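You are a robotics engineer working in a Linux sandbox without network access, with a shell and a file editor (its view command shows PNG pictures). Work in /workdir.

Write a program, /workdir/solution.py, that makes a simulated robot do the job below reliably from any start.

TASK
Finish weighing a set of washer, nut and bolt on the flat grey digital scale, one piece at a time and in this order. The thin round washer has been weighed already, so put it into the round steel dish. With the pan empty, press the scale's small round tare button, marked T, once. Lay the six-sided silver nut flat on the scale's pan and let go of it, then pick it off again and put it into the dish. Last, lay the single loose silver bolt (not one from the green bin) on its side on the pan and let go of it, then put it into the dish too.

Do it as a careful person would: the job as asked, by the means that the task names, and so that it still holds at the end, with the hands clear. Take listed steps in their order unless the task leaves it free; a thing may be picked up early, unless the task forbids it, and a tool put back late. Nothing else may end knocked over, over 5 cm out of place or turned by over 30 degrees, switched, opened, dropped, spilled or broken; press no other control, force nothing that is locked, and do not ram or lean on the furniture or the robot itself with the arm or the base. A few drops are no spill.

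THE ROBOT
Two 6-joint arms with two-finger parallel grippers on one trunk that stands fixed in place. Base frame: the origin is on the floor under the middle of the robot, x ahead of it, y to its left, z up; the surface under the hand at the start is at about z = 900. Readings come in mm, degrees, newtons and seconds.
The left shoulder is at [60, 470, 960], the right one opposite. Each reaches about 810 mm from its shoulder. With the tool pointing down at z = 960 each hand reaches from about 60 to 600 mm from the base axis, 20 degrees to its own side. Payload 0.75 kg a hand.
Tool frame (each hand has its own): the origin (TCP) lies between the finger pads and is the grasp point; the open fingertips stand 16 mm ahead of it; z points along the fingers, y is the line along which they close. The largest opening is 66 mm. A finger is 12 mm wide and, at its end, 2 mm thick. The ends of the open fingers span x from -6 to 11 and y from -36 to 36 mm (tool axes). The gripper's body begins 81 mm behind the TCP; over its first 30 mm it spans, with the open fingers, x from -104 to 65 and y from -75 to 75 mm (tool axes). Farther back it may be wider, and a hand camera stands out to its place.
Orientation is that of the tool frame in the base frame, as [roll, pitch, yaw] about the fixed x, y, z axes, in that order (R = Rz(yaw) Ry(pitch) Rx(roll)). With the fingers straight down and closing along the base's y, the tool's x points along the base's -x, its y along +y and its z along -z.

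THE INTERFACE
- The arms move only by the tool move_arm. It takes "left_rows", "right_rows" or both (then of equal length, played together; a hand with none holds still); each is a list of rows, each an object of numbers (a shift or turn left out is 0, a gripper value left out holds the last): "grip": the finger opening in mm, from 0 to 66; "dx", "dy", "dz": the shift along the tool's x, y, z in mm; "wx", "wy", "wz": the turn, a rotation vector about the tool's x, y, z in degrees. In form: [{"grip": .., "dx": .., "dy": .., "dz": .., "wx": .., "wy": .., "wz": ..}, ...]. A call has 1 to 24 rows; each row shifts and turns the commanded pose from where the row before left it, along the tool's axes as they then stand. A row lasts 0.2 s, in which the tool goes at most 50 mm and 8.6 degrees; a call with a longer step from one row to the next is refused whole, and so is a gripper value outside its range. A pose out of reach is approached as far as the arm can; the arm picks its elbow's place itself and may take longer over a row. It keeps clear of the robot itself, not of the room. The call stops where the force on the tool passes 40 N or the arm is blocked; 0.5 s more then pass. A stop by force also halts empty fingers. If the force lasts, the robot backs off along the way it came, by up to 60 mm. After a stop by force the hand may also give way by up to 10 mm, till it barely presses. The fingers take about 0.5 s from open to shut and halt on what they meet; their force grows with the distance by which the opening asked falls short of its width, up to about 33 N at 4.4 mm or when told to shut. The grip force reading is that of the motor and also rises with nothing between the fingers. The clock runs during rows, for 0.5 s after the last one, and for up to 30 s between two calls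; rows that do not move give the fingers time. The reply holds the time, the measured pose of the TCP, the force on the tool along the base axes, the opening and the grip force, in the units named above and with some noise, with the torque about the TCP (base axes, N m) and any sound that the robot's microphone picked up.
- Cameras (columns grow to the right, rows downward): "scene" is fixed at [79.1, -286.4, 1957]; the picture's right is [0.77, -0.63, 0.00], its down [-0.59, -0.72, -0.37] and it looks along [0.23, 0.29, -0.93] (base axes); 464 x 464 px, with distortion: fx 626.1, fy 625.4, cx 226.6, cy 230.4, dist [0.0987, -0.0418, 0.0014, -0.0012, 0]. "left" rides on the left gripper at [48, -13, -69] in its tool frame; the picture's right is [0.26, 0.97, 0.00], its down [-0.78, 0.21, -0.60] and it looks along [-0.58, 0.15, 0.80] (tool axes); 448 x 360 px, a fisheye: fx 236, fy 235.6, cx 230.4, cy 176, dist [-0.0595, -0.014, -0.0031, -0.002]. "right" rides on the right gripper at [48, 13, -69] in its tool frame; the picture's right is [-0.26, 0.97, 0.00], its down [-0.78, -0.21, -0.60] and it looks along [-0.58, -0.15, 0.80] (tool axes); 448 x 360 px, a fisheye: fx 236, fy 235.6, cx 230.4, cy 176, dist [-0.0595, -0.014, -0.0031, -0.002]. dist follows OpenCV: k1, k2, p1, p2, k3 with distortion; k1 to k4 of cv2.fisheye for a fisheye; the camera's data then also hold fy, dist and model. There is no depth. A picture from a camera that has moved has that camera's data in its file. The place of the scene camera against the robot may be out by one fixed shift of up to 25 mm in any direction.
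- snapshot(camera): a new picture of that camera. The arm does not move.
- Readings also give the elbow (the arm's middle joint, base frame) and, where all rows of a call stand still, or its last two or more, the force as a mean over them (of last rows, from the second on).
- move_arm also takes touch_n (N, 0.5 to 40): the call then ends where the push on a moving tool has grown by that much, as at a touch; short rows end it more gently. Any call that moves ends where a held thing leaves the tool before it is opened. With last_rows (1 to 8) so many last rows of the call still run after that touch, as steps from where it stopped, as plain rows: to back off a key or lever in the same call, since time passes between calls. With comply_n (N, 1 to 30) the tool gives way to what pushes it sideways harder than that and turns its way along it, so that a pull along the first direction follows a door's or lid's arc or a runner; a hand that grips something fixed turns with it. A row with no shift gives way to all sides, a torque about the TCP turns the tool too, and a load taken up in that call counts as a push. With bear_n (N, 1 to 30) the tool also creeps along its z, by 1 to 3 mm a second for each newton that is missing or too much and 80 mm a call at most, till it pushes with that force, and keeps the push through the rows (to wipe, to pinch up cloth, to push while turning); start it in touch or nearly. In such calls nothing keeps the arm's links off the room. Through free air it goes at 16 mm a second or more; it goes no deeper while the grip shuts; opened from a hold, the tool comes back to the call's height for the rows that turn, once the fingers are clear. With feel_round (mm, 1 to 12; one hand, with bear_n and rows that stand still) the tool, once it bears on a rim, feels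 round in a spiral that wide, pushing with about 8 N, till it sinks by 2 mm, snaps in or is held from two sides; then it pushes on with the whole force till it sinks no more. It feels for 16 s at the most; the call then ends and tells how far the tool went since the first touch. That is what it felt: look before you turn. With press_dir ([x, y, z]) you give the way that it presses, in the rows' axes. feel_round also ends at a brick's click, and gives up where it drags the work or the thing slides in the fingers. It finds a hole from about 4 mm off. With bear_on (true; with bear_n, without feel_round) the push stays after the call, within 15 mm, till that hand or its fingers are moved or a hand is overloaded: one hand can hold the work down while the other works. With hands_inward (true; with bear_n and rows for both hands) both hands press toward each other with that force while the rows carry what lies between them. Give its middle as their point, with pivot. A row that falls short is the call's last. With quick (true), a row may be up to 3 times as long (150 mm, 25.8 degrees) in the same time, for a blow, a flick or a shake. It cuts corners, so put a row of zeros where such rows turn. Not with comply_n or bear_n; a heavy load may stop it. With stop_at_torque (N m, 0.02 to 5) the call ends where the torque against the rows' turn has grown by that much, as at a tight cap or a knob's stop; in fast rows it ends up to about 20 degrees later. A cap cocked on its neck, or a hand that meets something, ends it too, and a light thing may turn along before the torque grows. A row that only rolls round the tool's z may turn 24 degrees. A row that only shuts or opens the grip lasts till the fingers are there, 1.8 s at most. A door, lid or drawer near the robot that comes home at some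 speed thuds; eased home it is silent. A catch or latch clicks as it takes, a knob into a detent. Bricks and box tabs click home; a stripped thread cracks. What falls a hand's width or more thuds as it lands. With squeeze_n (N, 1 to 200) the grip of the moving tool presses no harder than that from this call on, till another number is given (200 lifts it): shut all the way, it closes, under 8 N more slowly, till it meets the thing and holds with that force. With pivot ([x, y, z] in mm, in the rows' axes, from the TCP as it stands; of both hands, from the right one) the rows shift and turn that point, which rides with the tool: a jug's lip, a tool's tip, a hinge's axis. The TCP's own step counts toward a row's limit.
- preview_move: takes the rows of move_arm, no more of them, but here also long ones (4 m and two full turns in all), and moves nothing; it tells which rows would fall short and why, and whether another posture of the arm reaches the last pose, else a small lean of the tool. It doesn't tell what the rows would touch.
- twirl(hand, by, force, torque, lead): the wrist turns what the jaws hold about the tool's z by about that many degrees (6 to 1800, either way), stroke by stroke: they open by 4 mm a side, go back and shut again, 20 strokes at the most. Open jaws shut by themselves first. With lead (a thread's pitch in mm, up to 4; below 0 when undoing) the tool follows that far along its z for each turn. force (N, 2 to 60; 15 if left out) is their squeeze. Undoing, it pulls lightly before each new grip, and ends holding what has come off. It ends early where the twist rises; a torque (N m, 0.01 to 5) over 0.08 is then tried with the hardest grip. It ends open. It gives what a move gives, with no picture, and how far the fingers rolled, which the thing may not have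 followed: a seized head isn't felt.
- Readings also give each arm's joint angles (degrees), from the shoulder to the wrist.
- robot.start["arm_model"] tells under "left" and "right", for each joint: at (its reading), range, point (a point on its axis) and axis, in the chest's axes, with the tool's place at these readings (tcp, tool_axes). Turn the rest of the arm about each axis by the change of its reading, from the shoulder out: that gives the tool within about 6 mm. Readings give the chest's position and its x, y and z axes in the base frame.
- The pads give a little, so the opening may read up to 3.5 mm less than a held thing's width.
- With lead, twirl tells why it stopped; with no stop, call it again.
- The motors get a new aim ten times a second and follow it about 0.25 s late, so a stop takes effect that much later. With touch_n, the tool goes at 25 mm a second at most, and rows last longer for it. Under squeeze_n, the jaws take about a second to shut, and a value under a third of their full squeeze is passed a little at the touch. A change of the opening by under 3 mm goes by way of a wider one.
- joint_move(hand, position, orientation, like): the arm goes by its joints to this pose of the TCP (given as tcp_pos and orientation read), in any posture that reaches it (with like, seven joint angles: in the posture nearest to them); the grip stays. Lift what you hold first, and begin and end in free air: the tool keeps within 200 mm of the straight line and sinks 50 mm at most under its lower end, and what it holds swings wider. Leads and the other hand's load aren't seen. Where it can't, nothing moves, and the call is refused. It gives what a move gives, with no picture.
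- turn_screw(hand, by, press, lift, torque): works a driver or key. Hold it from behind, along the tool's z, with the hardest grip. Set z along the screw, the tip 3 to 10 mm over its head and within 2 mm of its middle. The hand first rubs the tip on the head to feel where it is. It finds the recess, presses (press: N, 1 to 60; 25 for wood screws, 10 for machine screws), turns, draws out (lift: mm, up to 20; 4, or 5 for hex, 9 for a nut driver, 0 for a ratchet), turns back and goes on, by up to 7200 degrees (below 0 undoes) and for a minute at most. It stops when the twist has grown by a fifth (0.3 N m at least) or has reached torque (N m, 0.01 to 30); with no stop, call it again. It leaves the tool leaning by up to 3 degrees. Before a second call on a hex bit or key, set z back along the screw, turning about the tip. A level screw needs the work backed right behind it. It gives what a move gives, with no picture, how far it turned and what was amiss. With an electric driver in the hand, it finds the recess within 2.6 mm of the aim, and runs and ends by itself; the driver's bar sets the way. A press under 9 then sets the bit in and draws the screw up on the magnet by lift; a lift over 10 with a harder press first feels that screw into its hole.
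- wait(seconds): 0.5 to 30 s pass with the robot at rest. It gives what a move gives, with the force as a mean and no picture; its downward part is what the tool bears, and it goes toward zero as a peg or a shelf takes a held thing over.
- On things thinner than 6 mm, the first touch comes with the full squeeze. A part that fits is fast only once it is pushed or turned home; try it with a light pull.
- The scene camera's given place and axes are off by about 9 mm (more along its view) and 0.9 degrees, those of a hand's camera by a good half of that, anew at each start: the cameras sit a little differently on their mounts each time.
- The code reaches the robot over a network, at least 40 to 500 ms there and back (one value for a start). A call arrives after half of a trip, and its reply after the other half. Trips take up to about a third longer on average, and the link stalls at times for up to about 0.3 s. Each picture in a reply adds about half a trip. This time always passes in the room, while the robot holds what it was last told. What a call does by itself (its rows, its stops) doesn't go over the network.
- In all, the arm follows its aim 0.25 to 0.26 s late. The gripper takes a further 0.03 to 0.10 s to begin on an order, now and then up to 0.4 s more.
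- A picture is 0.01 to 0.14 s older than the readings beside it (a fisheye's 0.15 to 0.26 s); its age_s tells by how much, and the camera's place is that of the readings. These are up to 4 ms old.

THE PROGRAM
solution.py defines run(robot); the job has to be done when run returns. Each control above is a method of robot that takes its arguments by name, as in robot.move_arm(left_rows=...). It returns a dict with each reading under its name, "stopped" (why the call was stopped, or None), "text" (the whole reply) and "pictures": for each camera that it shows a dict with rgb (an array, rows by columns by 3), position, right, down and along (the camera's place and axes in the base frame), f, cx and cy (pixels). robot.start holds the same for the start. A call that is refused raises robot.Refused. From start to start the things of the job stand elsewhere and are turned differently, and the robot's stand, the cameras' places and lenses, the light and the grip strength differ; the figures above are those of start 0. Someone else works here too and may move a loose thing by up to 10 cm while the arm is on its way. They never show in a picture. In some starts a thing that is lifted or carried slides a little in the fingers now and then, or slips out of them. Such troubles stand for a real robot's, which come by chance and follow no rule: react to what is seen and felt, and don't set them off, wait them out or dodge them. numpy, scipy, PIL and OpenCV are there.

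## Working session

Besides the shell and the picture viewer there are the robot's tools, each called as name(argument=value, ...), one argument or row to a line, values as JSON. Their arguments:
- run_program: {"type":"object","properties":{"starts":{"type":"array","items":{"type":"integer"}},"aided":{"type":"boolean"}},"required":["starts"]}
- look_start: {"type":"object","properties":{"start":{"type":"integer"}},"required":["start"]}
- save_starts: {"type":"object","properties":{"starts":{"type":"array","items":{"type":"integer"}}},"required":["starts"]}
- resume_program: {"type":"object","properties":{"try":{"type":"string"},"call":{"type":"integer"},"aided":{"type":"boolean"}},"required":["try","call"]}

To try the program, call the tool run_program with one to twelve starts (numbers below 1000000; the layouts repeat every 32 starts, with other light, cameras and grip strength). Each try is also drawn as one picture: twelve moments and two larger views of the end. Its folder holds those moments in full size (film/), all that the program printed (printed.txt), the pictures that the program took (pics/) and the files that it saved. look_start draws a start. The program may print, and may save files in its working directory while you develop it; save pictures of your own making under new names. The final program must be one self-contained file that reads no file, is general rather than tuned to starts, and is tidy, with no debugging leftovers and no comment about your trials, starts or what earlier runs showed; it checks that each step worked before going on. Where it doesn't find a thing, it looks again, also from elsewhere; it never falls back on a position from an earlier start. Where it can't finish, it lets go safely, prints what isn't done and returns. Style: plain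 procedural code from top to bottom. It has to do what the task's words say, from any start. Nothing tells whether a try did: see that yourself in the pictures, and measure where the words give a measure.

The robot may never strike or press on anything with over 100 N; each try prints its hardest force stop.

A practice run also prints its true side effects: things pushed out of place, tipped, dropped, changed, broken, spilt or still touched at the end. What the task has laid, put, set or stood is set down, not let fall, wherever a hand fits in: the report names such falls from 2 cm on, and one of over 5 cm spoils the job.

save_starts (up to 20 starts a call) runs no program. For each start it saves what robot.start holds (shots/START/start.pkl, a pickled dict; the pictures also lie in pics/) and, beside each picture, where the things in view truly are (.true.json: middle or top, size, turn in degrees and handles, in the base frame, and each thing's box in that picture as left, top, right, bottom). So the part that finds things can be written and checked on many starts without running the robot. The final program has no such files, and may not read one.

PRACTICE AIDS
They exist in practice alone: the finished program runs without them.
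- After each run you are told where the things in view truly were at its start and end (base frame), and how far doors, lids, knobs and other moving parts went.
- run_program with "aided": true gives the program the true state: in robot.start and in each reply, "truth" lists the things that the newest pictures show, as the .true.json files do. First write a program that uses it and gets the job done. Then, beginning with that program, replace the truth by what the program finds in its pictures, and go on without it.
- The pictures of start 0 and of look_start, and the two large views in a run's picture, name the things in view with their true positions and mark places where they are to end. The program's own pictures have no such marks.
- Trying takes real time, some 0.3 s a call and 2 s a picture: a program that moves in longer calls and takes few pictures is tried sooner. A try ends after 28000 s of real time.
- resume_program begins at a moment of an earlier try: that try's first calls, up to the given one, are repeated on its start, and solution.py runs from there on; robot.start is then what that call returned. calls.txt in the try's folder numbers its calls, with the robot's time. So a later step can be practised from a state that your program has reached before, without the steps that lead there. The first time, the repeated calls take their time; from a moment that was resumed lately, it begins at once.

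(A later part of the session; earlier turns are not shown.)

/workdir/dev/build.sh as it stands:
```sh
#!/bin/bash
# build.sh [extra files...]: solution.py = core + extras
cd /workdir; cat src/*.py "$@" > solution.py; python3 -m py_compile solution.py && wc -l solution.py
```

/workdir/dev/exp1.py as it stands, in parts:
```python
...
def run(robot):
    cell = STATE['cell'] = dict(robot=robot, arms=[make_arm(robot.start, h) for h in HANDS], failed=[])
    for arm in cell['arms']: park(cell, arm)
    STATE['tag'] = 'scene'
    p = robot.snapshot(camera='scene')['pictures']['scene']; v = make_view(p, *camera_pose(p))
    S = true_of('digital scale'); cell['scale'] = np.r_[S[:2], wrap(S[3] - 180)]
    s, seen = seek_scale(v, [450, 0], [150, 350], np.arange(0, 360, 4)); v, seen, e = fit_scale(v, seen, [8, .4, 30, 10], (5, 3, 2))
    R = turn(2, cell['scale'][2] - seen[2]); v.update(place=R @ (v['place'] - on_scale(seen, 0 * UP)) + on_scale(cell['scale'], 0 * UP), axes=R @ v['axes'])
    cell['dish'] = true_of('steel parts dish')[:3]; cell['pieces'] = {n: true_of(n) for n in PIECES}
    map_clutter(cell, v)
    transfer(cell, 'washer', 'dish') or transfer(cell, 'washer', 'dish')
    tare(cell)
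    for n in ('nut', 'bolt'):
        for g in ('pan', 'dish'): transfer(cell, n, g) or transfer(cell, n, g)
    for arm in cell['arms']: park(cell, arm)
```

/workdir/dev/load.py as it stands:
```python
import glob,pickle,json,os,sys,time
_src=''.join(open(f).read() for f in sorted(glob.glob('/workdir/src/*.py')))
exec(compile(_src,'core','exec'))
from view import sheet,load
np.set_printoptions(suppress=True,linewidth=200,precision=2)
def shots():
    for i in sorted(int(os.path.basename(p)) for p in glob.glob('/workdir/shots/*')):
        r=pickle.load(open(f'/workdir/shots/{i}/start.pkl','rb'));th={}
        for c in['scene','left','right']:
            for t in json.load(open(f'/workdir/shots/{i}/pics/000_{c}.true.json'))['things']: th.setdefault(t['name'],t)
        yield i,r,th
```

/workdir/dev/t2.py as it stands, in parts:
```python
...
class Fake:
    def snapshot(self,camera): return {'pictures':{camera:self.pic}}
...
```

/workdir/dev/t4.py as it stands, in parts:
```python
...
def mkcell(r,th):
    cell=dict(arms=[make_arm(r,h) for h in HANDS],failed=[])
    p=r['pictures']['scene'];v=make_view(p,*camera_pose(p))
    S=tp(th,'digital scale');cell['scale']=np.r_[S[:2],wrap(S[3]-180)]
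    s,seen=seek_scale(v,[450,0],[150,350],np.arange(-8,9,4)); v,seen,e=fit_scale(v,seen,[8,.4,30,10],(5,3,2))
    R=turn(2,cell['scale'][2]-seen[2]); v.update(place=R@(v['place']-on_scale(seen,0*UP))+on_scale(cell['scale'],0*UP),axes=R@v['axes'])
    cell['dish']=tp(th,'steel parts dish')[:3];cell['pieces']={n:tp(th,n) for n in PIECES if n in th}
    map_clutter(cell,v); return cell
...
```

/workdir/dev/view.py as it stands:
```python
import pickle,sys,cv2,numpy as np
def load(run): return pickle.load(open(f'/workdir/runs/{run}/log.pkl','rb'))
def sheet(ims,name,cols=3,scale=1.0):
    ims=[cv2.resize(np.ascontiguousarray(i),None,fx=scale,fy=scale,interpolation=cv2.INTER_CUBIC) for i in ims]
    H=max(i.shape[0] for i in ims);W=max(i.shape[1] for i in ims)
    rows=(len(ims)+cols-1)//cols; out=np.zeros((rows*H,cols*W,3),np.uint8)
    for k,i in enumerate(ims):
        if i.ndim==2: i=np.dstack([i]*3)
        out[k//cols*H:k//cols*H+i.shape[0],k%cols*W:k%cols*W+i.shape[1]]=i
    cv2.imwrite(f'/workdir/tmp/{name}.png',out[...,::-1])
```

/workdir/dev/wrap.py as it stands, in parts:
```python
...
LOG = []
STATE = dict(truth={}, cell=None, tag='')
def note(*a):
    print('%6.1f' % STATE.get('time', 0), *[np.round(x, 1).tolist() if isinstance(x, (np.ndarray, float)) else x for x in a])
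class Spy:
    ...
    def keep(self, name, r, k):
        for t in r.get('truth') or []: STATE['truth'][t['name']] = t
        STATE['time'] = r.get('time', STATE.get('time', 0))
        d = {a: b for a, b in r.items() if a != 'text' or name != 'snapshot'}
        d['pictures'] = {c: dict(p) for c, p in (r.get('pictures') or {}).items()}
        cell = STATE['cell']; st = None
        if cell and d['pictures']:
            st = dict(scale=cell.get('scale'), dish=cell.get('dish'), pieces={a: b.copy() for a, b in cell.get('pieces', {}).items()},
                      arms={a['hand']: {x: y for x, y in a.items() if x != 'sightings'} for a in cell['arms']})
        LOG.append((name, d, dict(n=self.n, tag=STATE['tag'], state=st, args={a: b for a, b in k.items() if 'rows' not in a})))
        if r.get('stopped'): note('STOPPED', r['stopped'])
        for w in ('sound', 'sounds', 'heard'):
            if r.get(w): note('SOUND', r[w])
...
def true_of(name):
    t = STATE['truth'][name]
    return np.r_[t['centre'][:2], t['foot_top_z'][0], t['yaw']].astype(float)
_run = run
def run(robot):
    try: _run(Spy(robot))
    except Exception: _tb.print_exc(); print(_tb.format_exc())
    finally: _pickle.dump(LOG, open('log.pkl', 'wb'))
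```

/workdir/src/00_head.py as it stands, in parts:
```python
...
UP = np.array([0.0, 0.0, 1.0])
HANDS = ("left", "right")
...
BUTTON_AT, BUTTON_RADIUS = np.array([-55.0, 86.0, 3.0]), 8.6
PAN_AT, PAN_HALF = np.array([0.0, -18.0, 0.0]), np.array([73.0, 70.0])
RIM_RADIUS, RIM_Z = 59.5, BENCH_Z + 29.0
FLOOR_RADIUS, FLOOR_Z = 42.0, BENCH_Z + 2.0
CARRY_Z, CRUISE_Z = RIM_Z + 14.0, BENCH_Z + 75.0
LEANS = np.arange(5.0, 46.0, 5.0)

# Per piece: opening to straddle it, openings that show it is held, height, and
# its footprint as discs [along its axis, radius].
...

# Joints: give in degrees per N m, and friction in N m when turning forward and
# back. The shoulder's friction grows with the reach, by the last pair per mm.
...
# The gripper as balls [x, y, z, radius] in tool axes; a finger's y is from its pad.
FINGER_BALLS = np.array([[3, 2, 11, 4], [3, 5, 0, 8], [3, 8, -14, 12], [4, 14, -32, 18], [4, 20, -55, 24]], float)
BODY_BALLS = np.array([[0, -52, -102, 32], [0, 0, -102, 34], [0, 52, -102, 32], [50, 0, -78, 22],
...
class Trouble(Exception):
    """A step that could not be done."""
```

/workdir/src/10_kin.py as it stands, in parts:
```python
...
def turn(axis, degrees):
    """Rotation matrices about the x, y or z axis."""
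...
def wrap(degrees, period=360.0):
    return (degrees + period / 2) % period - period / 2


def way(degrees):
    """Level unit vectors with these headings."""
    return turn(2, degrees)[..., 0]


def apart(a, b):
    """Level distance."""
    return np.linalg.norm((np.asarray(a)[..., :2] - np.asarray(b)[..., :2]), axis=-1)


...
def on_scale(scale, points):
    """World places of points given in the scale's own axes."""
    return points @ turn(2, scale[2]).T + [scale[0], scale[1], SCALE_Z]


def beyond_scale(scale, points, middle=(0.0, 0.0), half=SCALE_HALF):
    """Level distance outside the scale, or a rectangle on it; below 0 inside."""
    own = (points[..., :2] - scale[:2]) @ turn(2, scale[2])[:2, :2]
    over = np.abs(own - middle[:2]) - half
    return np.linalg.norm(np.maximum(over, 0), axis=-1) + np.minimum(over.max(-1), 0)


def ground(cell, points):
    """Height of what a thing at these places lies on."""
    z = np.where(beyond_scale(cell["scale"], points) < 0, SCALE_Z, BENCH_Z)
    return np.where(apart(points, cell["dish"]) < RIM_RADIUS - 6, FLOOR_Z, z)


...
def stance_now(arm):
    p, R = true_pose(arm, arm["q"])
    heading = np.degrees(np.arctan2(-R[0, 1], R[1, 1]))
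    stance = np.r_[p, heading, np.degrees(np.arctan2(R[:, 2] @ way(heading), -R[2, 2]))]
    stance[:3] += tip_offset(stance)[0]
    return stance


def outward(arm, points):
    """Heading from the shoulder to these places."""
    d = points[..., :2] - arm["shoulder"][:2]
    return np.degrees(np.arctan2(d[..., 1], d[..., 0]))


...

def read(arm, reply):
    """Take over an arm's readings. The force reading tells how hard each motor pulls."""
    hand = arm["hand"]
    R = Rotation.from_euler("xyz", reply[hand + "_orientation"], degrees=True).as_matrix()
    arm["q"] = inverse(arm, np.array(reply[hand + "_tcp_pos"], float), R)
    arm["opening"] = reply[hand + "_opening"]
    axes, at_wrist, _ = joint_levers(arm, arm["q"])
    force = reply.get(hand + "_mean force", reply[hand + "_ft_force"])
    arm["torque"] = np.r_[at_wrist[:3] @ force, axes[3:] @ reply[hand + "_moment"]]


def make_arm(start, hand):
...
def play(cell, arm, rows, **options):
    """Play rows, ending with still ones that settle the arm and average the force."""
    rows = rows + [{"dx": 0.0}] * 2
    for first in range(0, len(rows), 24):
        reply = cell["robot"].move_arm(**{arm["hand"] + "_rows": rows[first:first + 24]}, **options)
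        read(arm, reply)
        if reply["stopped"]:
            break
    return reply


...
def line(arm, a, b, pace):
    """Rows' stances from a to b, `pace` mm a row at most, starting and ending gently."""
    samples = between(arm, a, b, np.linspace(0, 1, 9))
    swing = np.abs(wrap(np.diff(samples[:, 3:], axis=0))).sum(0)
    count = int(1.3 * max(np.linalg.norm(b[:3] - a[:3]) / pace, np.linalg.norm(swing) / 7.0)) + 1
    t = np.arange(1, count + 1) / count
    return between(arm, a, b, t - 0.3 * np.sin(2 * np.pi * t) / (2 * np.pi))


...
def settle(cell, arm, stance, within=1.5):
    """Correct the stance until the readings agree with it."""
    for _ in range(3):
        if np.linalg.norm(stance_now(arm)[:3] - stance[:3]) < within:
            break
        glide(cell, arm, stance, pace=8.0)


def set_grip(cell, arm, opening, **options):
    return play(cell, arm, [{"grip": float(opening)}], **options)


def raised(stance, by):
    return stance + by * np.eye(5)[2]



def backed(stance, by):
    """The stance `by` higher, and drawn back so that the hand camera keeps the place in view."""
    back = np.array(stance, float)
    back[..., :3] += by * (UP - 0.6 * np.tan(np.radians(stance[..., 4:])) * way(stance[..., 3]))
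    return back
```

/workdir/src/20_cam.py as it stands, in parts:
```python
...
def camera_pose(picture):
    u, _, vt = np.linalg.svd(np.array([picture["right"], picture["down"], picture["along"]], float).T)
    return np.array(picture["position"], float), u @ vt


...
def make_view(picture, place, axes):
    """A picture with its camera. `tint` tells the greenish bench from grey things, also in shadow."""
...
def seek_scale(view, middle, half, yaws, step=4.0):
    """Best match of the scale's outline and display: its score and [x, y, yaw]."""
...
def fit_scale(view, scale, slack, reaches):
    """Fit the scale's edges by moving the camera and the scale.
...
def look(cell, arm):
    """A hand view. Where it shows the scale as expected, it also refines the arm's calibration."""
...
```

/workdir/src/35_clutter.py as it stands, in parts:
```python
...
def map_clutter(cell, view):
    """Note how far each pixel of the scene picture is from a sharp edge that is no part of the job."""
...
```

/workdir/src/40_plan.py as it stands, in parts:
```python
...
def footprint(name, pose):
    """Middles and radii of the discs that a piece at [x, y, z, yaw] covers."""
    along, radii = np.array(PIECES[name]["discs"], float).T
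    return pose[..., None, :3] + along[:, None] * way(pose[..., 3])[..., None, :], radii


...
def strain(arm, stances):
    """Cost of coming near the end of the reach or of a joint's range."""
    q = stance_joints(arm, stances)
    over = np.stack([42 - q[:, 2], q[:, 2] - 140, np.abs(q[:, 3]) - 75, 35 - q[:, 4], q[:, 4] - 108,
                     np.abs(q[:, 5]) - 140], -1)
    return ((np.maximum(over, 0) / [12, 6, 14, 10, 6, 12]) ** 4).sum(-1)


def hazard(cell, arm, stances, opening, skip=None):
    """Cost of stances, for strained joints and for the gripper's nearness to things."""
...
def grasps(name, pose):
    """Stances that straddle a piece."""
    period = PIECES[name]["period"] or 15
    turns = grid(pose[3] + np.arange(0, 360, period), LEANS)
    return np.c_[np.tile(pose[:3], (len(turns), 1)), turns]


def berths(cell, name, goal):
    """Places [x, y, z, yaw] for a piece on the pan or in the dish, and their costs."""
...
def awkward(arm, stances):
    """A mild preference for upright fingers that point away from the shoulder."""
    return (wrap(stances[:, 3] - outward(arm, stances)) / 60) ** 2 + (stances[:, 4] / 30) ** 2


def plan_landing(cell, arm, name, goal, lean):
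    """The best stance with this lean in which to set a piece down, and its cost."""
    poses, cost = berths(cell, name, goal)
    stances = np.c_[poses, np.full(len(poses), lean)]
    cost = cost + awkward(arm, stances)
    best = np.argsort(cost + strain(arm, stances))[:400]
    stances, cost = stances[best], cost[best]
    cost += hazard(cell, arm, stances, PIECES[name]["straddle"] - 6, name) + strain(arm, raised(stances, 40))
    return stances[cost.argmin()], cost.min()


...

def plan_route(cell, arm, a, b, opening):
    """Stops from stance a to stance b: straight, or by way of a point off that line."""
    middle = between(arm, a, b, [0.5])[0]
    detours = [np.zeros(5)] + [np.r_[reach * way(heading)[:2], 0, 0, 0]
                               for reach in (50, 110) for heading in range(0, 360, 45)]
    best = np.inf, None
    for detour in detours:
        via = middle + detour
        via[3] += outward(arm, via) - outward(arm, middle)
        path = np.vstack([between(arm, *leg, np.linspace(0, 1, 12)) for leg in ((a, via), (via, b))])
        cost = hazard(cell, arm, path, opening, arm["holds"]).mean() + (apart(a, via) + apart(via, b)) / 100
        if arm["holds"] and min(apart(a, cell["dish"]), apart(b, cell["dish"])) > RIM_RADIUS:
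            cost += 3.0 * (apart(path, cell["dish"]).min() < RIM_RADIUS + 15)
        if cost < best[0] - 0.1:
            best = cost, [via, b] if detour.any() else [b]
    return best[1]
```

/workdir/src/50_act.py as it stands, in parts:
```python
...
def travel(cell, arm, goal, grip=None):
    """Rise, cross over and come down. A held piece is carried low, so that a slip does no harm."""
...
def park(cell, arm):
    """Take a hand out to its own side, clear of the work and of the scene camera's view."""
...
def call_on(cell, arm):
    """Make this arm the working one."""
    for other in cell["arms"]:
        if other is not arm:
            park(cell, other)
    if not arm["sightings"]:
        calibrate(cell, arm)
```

View /workdir/runs/008_start3/film.png

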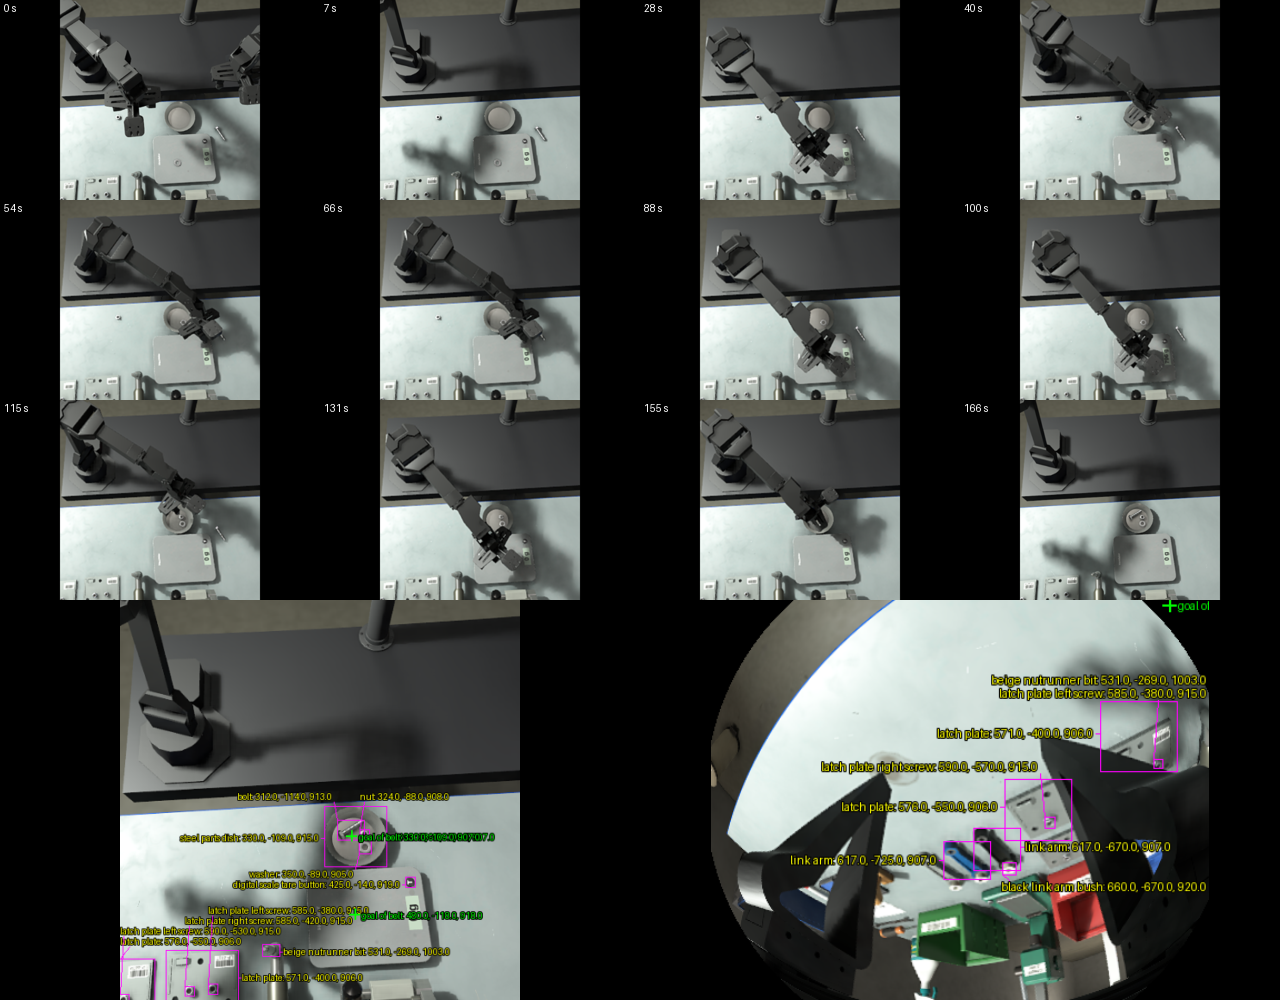

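```bash
cd /workdir/dev; cat > t5.py <<'E'
from load import *
L=load(sys.argv[1]); last=None; ims=[]
for name,r,k in L:
    for t in r.get('truth') or []:
        if t['name']=='steel parts dish' and t['centre']!=last: last=t['centre']; print(k['n'],name,k['tag'],last)
    for c,p in r['pictures'].items():
        if c!='scene' and name=='snapshot' and k['tag']!='scene':
            im=p['rgb'].copy(); cv2.putText(im,'%d %s'%(k['n'],k['tag']),(5,350),0,0.7,(255,255,0),2); ims.append(im)
print(len(ims)); sheet(ims[:20],'a',5,0.8); sheet(ims[20:],'b',5,0.8)
print([l for l in L if l[0]=='move_arm'][5][1]['text'])
E
python3 t5.py 008_start3; head -5 ../runs/008_start3/calls.txt | cut -c1-300
```

```text
0 start  [325.0, -100.0, 915.0]
22 move_arm washer over [329.0, -103.0, 915.0]
23 move_arm washer over [328.0, -104.0, 915.0]
70 move_arm nut over [329.0, -103.0, 915.0]
71 move_arm nut over [333.0, -108.0, 915.0]
72 move_arm nut over [332.0, -108.0, 915.0]
100 move_arm bolt over [333.0, -107.0, 915.0]
101 move_arm bolt over [330.0, -109.0, 915.0]
38
time: 27.7
left_tcp_pos: [347.9, 567.4, 1074.1]
left_orientation: [-178.8, 7.7, -161.4]
left_ft_force: [-3.4, -1.9, -0.1]
left_mean force: [-3.34, -1.71, -0.01]
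left_moment: [0.03, 0.13, 0.03]
left_opening: 65.8
left_finger_force: 0.0
left_joint angles: [-19.6, -15.5, 0.0, 104.2, 1.4, 83.7, -1.2]
left_elbow: [40.3, 463.3, 1266.8]
right_tcp_pos: [486.7, -134.7, 987.0]
right_orientation: [178.4, 20.6, -137.4]
right_ft_force: [-10.6, -7.2, -1.1]
right_mean force: [-11.41, -8.11, -1.91]
right_moment: [-0.3, 0.22, -0.02]
right_opening: 66.2
right_finger_force: 0.1
right_joint angles: [36.8, 23.7, 0.0, 73.3, 4.0, 62.7, -7.3]
right_elbow: [201.9, -365.0, 1211.2]
right joints allow a turn about the tool's z of: [180.0, -160.0]
chest position: [0.2, 0.1, 960.0]
chest axes: [[1.0, 0.0, 0.0], [0.0, 1.0, 0.0], [0.0, 0.0, 1.0]]
1 4.2 s move_arm
2 7.3 s move_arm
3 7.4 s snapshot
4 13.4 s move_arm
5 13.5 s snapshot
```

View /workdir/tmp/a.png

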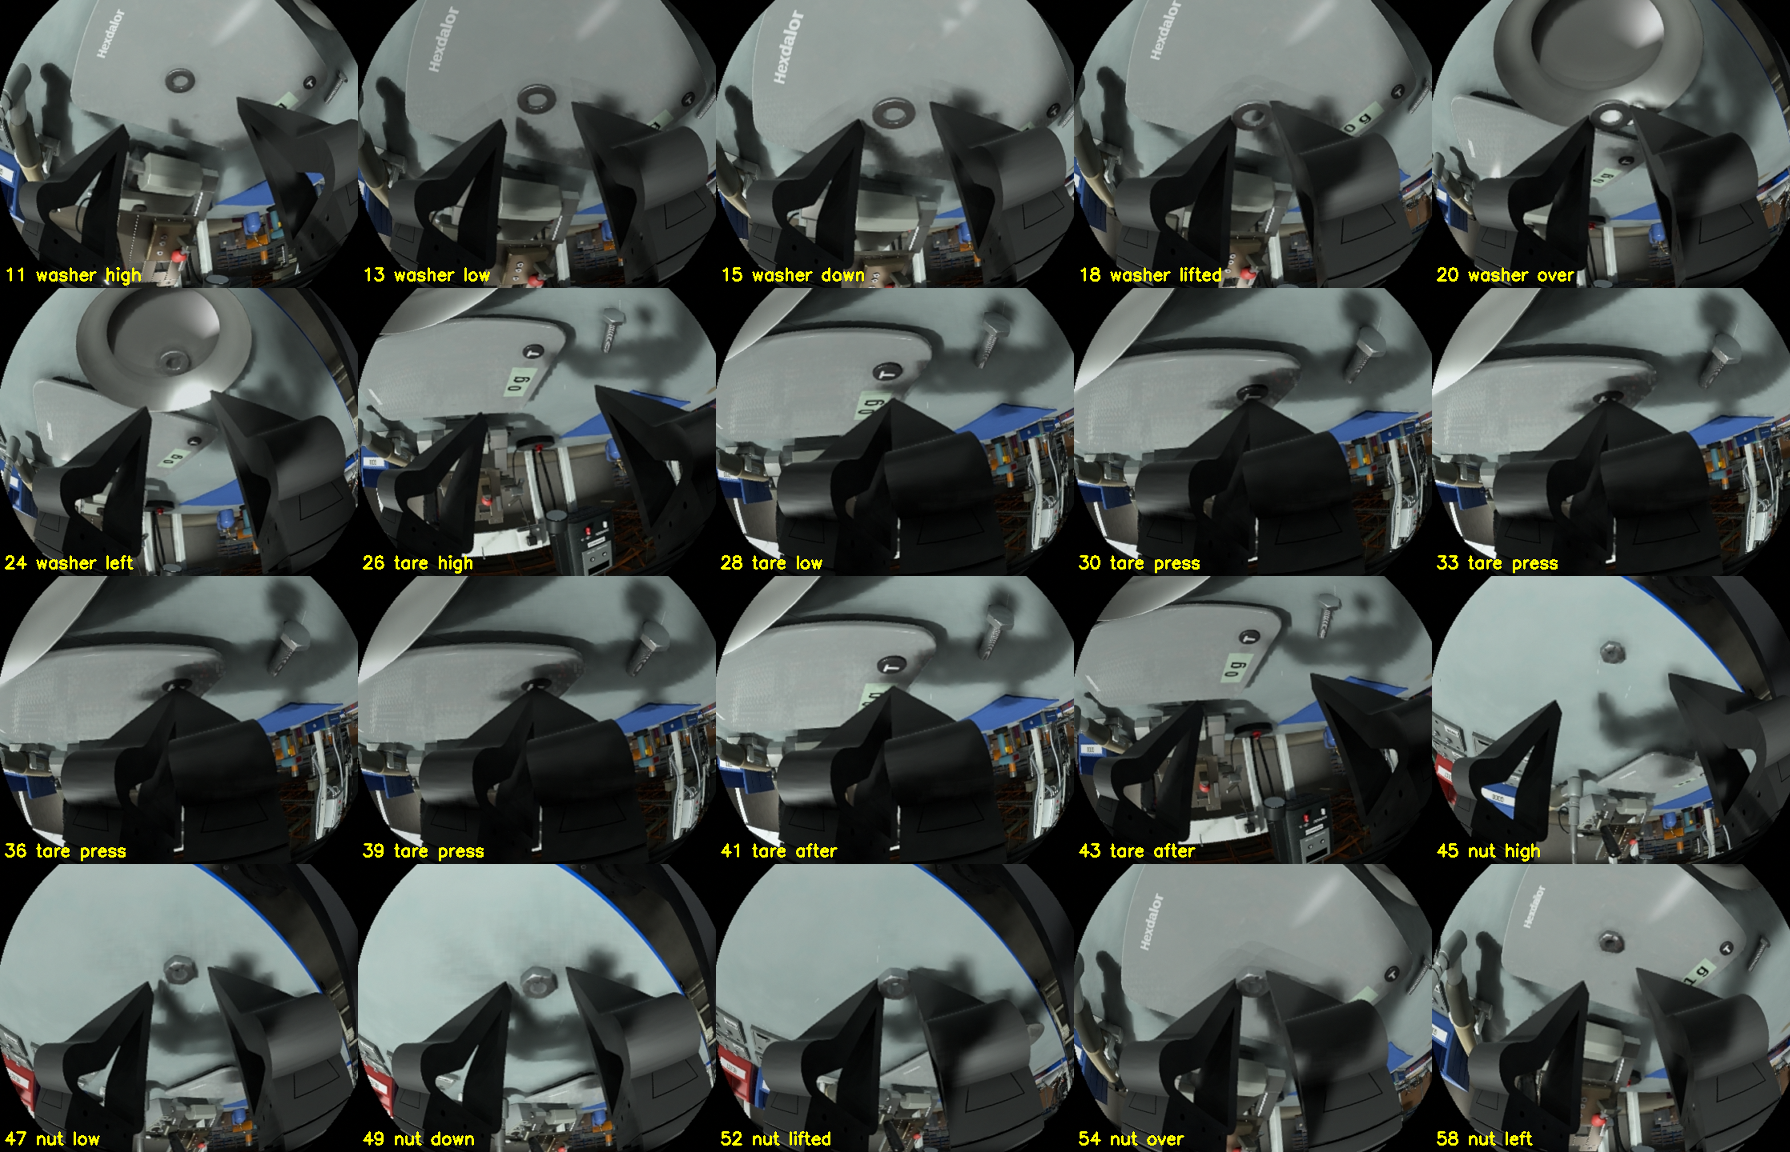

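```bash
cd /workdir/dev; sed -i 's/FLOOR_RADIUS, FLOOR_Z = 42.0, BENCH_Z + 2.0/FLOOR_RADIUS, FLOOR_Z = 42.0, BENCH_Z + 4.0/' ../src/00_head.py; cat > t6.py <<'E'
from t4 import *
for i,r,th in shots():
    if i>=16: break
    cell=mkcell(r,th)
    print(i,'S',cell['scale'][:2],'D',cell['dish'][:2],'bolt',cell['pieces'].get('bolt'),'nut',cell['pieces'].get('nut'),'w',cell['pieces']['washer'][:2])
    if i in(8,9,12):
        cell['clutter']['room'][:]=999
        for arm in cell['arms']:
            st=grasps('bolt',cell['pieces']['bolt'])
            print(arm['hand'],'land',np.round([plan_landing(cell,arm,'bolt','pan',l)[1] for l in LEANS]))
            print('   h',wrap(st[::9,3]-outward(arm,st[::9])),'strain',np.round(strain(arm,st)),'haz',np.round(hazard(cell,arm,st,28,'bolt')-strain(arm,st)),'back',np.round(hazard(cell,arm,backed(st,55),66,'bolt')))
E
python3 t6.py
```

```text
0 S [480.   0.] D [302. -46.] bolt [279. 162. 900.  65.] nut [ 426. -162.  900.  138.] w [471. -65.]
1 S [ 480. -100.] D [305. -52.] bolt [ 446.   93.  900. -179.] nut [ 370. -182.  900.  -96.] w [532. -76.]
2 S [480.   0.] D [304.  49.] bolt [445. 227. 900. -98.] nut [ 286. -140.  900.   32.] w [463.  36.]
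3 S [ 480. -100.] D [ 325. -100.] bolt [397.  51. 900.  27.] nut [ 308. -344.  900.  110.] w [ 497. -124.]
4 S [480. -50.] D [318. -52.] bolt [336.  74. 900. -92.] nut [ 292. -218.  900. -110.] w [455. -78.]
5 S [ 480. -100.] D [323. -44.] bolt [389. 154. 900. 114.] nut [ 340. -192.  900.   30.] w [ 442. -164.]
6 S [480.   0.] D [318. -39.] bolt [383. 238. 900.  51.] nut [ 379. -166.  900.   22.] w [421. -20.]
7 S [530. -50.] D [375. -50.] bolt [423. 184. 900.  71.] nut [ 368. -224.  900.   95.] w [562. -14.]
8 S [ 480. -100.] D [ 325. -100.] bolt [464. 139. 900. -48.] nut [ 297. -217.  900.  -47.] w [520. -51.]
left land [300. 300. 300. 301. 301.  74.   5.   3.   3.]
   h [ -8.67 171.33] strain [   0.    0.    0.    0.    0.    0.    0.    6.   24.   48.   49.   53.  241.  309.  430.  625.  917. 1329.] haz [0. 0. 0. 0. 0. 0. 0. 0. 0. 0. 0. 0. 0. 0. 0. 0. 0. 0.] back [   0.    0.    0.    0.    0.    0.    0.    0.    5.   48.   63.  250.  323.  452.  656.  958. 1380. 1949.]
right land [0. 0. 0. 0. 1. 1. 1. 2. 3.]
   h [-104.45   75.55] strain [150. 150. 150. 150. 150. 150. 150. 150. 150. 150. 150. 150. 150. 150. 150. 150. 150. 150.] haz [0. 0. 0. 0. 0. 0. 0. 0. 0. 0. 0. 0. 0. 0. 0. 0. 0. 0.] back [150. 150. 150. 150. 150. 151. 151. 153. 155. 150. 150. 150. 150. 151. 151. 152. 153. 154.]
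9 S [ 480. -100.] D [ 325. -100.] bolt [455. 101. 900.  63.] nut [ 306. -188.  900.  115.] w [524. -92.]
left land [300. 300. 300. 301. 301.  77.   5.   3.   3.]
   h [106.07 -73.93] strain [  0.   0.   0.   0.   1.   4.  11.  31. 156.   0.   0.   0.   0.   0.   0.   0.   0.   0.] haz [ 3.  2.  1.  0.  0.  0.  0.  3. 28.  0.  1.  2.  3.  4.  6.  7.  7.  8.] back [  6.   7.  14.  39. 157. 161. 166. 174. 185.   2.   4.   7.   8.  10.  11.  14.  19.  24.]
right land [0. 0. 0. 0. 1. 1. 1. 2. 3.]
   h [   7.67 -172.33] strain [ 150.  150.  150.  150.  150.  150.    3.    0.    0.  203.  203.  205.  220.  262.  350.  507.  759. 1134.] haz [ 3.  2.  1.  0.  0.  0.  0.  3. 28.  0.  1.  2.  3.  4.  6.  7.  7.  8.] back [ 156.  154.  153.  151.  150.   54.    0.    0.    0.  205.  209.  225.  264.  345.  491.  728. 1084. 1590.]
10 S [ 480. -100.] D [ 306. -127.] bolt [288. -16. 900. 175.] nut [ 340. -312.  900.   12.] w [ 487. -176.]
11 S [480. -50.] D [296. -75.] bolt [361. 130. 900.  59.] nut [ 291. -268.  900. -141.] w [425. -19.]
12 S [ 530. -100.] D [ 375. -100.] bolt [359. -20. 900. 180.] nut [ 315. -304.  900. -142.] w [ 470. -179.]
left land [300. 300. 300. 301. 301. 301. 244.  21.   5.]
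   h [-121.41   58.59] strain [ 39. 150. 150. 152. 155. 162. 173. 191. 216.   2.   0.   0.   0.   0.   0.   0.   0.   0.] haz [ 91.  91.  92.  94. 102. 113. 128. 149. 202.  90.  88.  89.  91.  92.  93.  92.  85.  75.] back [150. 152. 155. 162. 175. 195. 224. 264. 317.  45.   5.   1.   0.   0.   0.   0.   0.   0.]
right land [2. 1. 0. 0. 1. 1. 1. 2. 2.]
   h [123.62 -56.38] strain [  0.   0.   3.  18. 159. 170. 187. 213. 249.   0.   0.   0.   0.   0.   0.   0.   0.   0.] haz [ 91.  91.  92.  94. 102. 113. 128. 149. 202.  90.  88.  89.  91.  92.  93.  92.  85.  75.] back [  3.  24. 159. 171. 190. 218. 259. 315. 386.   0.   0.   0.   0.   0.   0.   0.   0.   0.]
13 S [530. -50.] D [361.   5.] bolt [355. 148. 900.  24.] nut [ 385. -226.  900.   79.] w [ 515. -127.]
14 S [ 480. -100.] D [311. -18.] bolt [387. 156. 900. -64.] nut [ 291. -141.  900.   36.] w [467. -61.]
15 S [480.   0.] D [295.  -4.] bolt [362. 236. 900.  40.] nut [ 443. -167.  900.   -5.] w [500. -20.]
```

```bash
cd /workdir; python3 - <<'E'
s=open('src/00_head.py').read()
s=s.replace('FINGER_BALLS = np.array([[3, 2, 11, 4], [3, 5, 0, 8], [3, 8, -14, 12], [4, 14, -32, 18], [4, 20, -55, 24]], float)',
 'FINGER_BALLS = np.array([[3, 0, 11, 4], [3, 1, 0, 8], [3, 3, -14, 12], [4, 7, -32, 18], [4, 14, -55, 24]], float)')
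a=s.index('# Per piece'); b=s.index('# Joints:')
s=s[:a]+'''# Per piece: the turn after which a grasp repeats, the change of lean that it
# bears, a wide and a tight opening to straddle it, the openings that show it is
# held, its height, and its footprint as discs [along its axis, radius].
PIECES = {
    "washer": dict(period=0, tilt=12, straddle=(40, 31), held=(18.5, 25.5), height=3.0, discs=[[0, 12]]),
    "nut": dict(period=60, tilt=3, straddle=(34, 23), held=(12.5, 19.5), height=8.0, discs=[[0, 9]]),
    "bolt": dict(period=180, tilt=6, straddle=(28, 17), held=(6.0, 11.5), height=17.0,
                 discs=[[24, 10], [12, 5], [0, 5], [-12, 5], [-24, 5]]),
}

'''+s[b:]
open('src/00_head.py','w').write(s)

s=open('src/40_plan.py').read()
a=s.index('def plan_landing'); b=s.index('def plan_route')
s=s[:a]+'''def plan_landing(cell, arm, name, goal, leans):
    """For each lean, the best stance in which to set a piece down, and its cost."""
    poses, base_cost = berths(cell, name, goal)
    found, costs = [], []
    for lean in leans:
        stances = np.c_[poses, np.full(len(poses), lean)]
        cost = base_cost + awkward(arm, stances)
        best = np.argsort(cost + strain(arm, stances))[:400]
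        stances = stances[best]
        cost = (cost[best] + hazard(cell, arm, stances, PIECES[name]["straddle"][1] + 3, name)
                + strain(arm, raised(stances, 40)))
        found.append(stances[cost.argmin()])
        costs.append(cost.min())
    return np.array(found), np.array(costs)


def plan_transfer(cell, name, goal):
    """Choose the arm, the grasp and the opening that suit both the piece's place and its goal."""
    stances = grasps(name, cell["pieces"][name])
    options = []
    for arm in cell["arms"]:
        landing = plan_landing(cell, arm, name, goal, LEANS)[1]
        cost = (landing + ((stances[:, 4:] - LEANS) / PIECES[name]["tilt"]) ** 2).min(1)
        cost += awkward(arm, stances) + hazard(cell, arm, backed(stances, HIGH), 66.0, name) + 2.0 * arm["parked"]
        for failed in cell["failed"]:
            cost += 4.0 * (np.abs(wrap(stances[:, 3:] - failed[3:])).sum(1) + apart(stances, failed) < 25)
        for extra, opening in zip((0.0, 2.0), PIECES[name]["straddle"]):
            total = cost + extra + hazard(cell, arm, stances, opening, name)
            options.append((total.min(), arm, stances[total.argmin()], opening))
    return min(options, key=lambda option: option[0])[1:]


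def plan_press(cell, spot):
    """Choose the arm and the stance in which to press a spot with shut fingers."""
    stances = grasps("washer", np.r_[spot, 0.0])
    options = []
    for arm in cell["arms"]:
        cost = (awkward(arm, stances) + hazard(cell, arm, stances, 0.0) + 2.0 * arm["parked"]
                + hazard(cell, arm, backed(stances, HIGH), 66.0) + (stances[:, 4] / 25) ** 2)
        options.append((cost.min(), arm, stances[cost.argmin()]))
    return min(options, key=lambda option: option[0])[1:]


'''+s[b:]
open('src/40_plan.py','w').write(s)
s=open('src/00_head.py').read()
s=s.replace('LEANS = np','HIGH, LOW = 55.0, 14.0\nLEANS = np')
open('src/00_head.py','w').write(s)
s=open('src/10_kin.py').read()
s=s.replace("t - 0.3 * np.sin","t - 0.6 * np.sin").replace("count = int(1.3 * max(","count = int(1.6 * max(")
s=s.replace('''        read(arm, reply)
        if reply["stopped"]:''','''        read(arm, reply)
        cell["clicks"] += "click" in str(reply.get("heard"))
        if reply["stopped"]:''')
open('src/10_kin.py','w').write(s)
E
cat > src/60_job.py <<'E'


# ---------------------------------------------------------------- the steps of the job

def holding(arm, name):
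    low, high = PIECES[name]["held"]
    return low < arm["opening"] < high


def aligned(grasp, name, pose):
    """The grasp, shifted and turned onto a piece's new pose."""
    period = PIECES[name]["period"]
    return np.r_[pose[:3], grasp[3] + (wrap(pose[3] - grasp[3], period) if period else 0.0), grasp[4]]


def home_in(cell, arm, name, grasp, opening):
    """Come down over a piece by sight. Gives the grasp, or None if a new plan is needed."""
    for height in (HIGH, LOW, LOW, LOW):
        pose = find_piece(cell, look(cell, arm), name, grasp, 130.0 if height == HIGH else 40.0)
        if pose is None:
            glide(cell, arm, backed(grasp, HIGH), pace=15.0)
            search_piece(cell, arm, name)
            return None
        cell["pieces"][name] = pose
        before, grasp = grasp, aligned(grasp, name, pose)
        shift, twist = np.linalg.norm(grasp[:3] - before[:3]), abs(grasp[3] - before[3])
        if shift > 15 or twist > 15:
            return None
        if height == LOW and shift < 3 and twist < 8:
            return grasp
        glide(cell, arm, backed(grasp, LOW), pace=15.0, grip=opening)
        settle(cell, arm, backed(grasp, LOW), within=3.0)
    return grasp


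def pick_up(cell, name, goal):
    """Grasp a piece and lift it. Gives the arm and its lean, or None if the piece isn't held."""
    arm, grasp, opening = plan_transfer(cell, name, goal)
    call_on(cell, arm)
    travel(cell, arm, backed(grasp, HIGH), grip=66.0)
    grasp = home_in(cell, arm, name, grasp, opening)
    if grasp is None:
        return None
    glide(cell, arm, raised(grasp, 6), grasp, pace=7.0, press=2.5)
    set_grip(cell, arm, 0.0)
    if holding(arm, name):
        arm["holds"] = name
        glide(cell, arm, raised(grasp, CARRY_Z - grasp[2]), pace=14.0)
    if holding(arm, name):
        return arm, grasp[4]
    cell["failed"].append(grasp)
    let_go(cell, arm, opening)
    return None


def let_go(cell, arm, opening):
    """Open the fingers a little and draw them up and back."""
    set_grip(cell, arm, opening)
    arm["holds"] = None
    here = stance_now(arm)
    here[2] = ground(cell, here)
    clear = backed(here, max(HIGH, CARRY_Z - here[2]))
    glide(cell, arm, raised(here, max(CARRY_Z - 4, stance_now(arm)[2]) - here[2]), clear, pace=18.0)


def set_down(cell, arm, name, goal, lean):
    """Carry the held piece to its goal and lay it there. Tells whether it was held all the way."""
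    for attempt in range(6):
        stances, costs = plan_landing(cell, arm, name, goal, LEANS)
        landing = stances[np.argmin(costs + ((LEANS - lean) / PIECES[name]["tilt"]) ** 2)]
        dip = np.sum(PIECES[name]["discs"][0]) * abs(np.sin(np.radians(landing[4] - lean)))
        over = raised(landing, CARRY_Z + dip - landing[2])
        travel(cell, arm, over)
        if not holding(arm, name):
            break
        view = look(cell, arm)
        if goal == "dish":
            before = cell["dish"]
            locate_dish(cell, arm, view)
            if apart(before, cell["dish"]) > 12 or apart(stance_now(arm), over) > 12:
                continue
            landing[:2] += (cell["dish"] - before)[:2]
        landing[2] += dip
        glide(cell, arm, raised(landing, 9), pace=10.0)
        if not holding(arm, name):
            break
        if goal == "dish":
            glide(cell, arm, raised(landing, 2.5), pace=5.0)
        else:
            glide(cell, arm, landing, pace=5.0, press=0.5)
        break
    else:
        raise Trouble("the dish doesn't stay in view")
    arrived = holding(arm, name)
    cell["pieces"][name] = np.r_[stance_now(arm)[:2], ground(cell, stance_now(arm)), landing[3]]
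    let_go(cell, arm, PIECES[name]["straddle"][1] + 3)
    return arrived


def lies_at(cell, name, goal):
    middles, radii = footprint(name, cell["pieces"][name])
    if goal == "dish":
        return apart(middles, cell["dish"]).max() < RIM_RADIUS - 6
    return (beyond_scale(cell["scale"], middles, PAN_AT, PAN_HALF) + radii).max() < 0


def move_piece(cell, name, goal):
    """Bring a piece onto the pan or into the dish, and see that it lies there."""
    for _ in range(14):
        held = pick_up(cell, name, goal)
        if held is not None:
            arm, lean = held
            arrived = set_down(cell, arm, name, goal, lean)
            if goal == "pan":
                cell["robot"].wait(seconds=1.5)
            pose = find_piece(cell, look(cell, arm), name, cell["pieces"][name], 30.0 if arrived else 130.0)
            if pose is not None:
                cell["pieces"][name] = pose
            elif not (arrived and goal == "dish"):
                search_piece(cell, arm, name)
            if lies_at(cell, name, goal):
                return
    raise Trouble("the %s could not be brought to the %s" % (name, goal))


def press_tare(cell):
    """Press the tare button until it has clicked once."""
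    for force in (6.0, 9.0, 12.0):
        arm, stance = plan_press(cell, on_scale(cell["scale"], BUTTON_AT))
        call_on(cell, arm)
        travel(cell, arm, backed(stance, HIGH), grip=66.0)
        look(cell, arm)
        glide(cell, arm, raised(stance, LOW), pace=15.0, grip=0.0)
        look(cell, arm)
        settle(cell, arm, raised(stance, LOW), within=2.5)
        cell["clicks"] = 0
        glide(cell, arm, stance, pace=7.0, press=force)
        glide(cell, arm, raised(stance, 25), backed(stance, HIGH), pace=25.0)
        if cell["clicks"]:
            return
    raise Trouble("the tare button didn't click")


def run(robot):
    cell = dict(robot=robot, arms=[make_arm(robot.start, hand) for hand in HANDS], pieces={}, failed=[], clicks=0)
    steps = [("washer", "dish"), ("tare", "button"), ("nut", "pan"), ("nut", "dish"), ("bolt", "pan"), ("bolt", "dish")]
    try:
        survey(cell)
        while steps:
            if steps[0][0] == "tare":
                press_tare(cell)
            else:
                move_piece(cell, *steps[0])
            steps.pop(0)
    except (Trouble, robot.Refused) as trouble:
        print("Stopped: %s. Not done: %s." % (trouble, ", ".join("%s to %s" % step for step in steps)))
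    for arm in cell["arms"]:
        park(cell, arm)
E
cat > dev/stub.py <<'E'

def find_piece(cell, view, name, near, reach):
    pose = true_of(name); t = STATE['truth'][name]
    note('find', name, 'd', apart(pose, near), 'z', t['foot_top_z'], 'tilt', t.get('tilt')) if apart(pose, near) > 3 or t.get('tilt') else 0
    pose[2] = ground(cell, pose)
    return pose if apart(pose, near) < reach else None
def search_piece(cell, arm, name):
    note('search', name); cell['robot'].snapshot(camera='scene'); cell['pieces'][name] = true_of(name)
def locate_dish(cell, arm, view):
    d = true_of('steel parts dish')[:3]
    if apart(d, cell['dish']) > 2: note('dish moved', d - cell['dish'])
    cell['dish'] = d
def survey(cell):
    STATE['cell'] = cell
    for arm in cell['arms']: park(cell, arm)
    p = cell['robot'].snapshot(camera='scene')['pictures']['scene']; v = make_view(p, *camera_pose(p))
    S = true_of('digital scale'); cell['scale'] = np.r_[S[:2], wrap(S[3] - 180)]
    s, seen = seek_scale(v, [450, 0], [150, 350], np.arange(0, 360, 4)); v, seen, e = fit_scale(v, seen, [8, .4, 30, 10], (5, 3, 2))
    R = turn(2, cell['scale'][2] - seen[2]); v.update(place=R @ (v['place'] - on_scale(seen, 0 * UP)) + on_scale(cell['scale'], 0 * UP), axes=R @ v['axes'])
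    cell['dish'] = true_of('steel parts dish')[:3]; cell['pieces'] = {n: true_of(n) for n in PIECES}
    map_clutter(cell, v)
E
python3 - <<'E'
s=open('/workdir/dev/wrap.py').read()
s=s.replace("args={a: b for a, b in k.items() if 'rows' not in a}","args=k")
s=s.replace("_run = run\n",'''def _trace(name, show=None):
    f = globals()[name]
    def g(*a, **k):
        old = STATE['tag']; label = ' '.join([name] + [x for x in a if isinstance(x, str)]); STATE['tag'] = label
        if a and isinstance(a[0], dict) and 'arms' in a[0]: STATE['cell'] = a[0]
        try: r = f(*a, **k)
        finally: STATE['tag'] = old
        if show: show(label, a, r)
        return r
    globals()[name] = g
def _glide(label, a, r): pass
_g0 = glide
def glide(cell, arm, *stops, **k):
    r = _g0(cell, arm, *stops, **k); off = stance_now(arm) - stops[-1]; off[3] = wrap(off[3])
    LOG[-1][2].update(off=off, goal=stops[-1], held=arm['holds'], press=k.get('press', 0), hand=arm['hand']); return r
_trace('plan_transfer', lambda l, a, r: note(l, r[0]['hand'], r[1], r[2]))
_trace('plan_press', lambda l, a, r: note(l, r[0]['hand'], r[1]))
_trace('calibrate', lambda l, a, r: note(l, a[1]['hand'], a[1]['error'], len(a[1]['sightings'])))
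_trace('pick_up', lambda l, a, r: r is None and note(l, 'FAILED'))
_trace('set_down', lambda l, a, r: r or note(l, 'LOST'))
_trace('move_piece', lambda l, a, r: note(l, 'done'))
for _n in ('home_in', 'press_tare', 'survey', 'search_piece', 'locate_dish'): _trace(_n)
_run = run
''')
s=s.replace("    try: _run(Spy(robot))\n","    try:\n        spy = Spy(robot); _run(spy); STATE['tag'] = 'end'; spy.snapshot(camera='scene')\n")
open('/workdir/dev/wrap.py','w').write(s)
E
dev/build.sh dev/stub.py dev/wrap.py
```

```text
1084 solution.py
```

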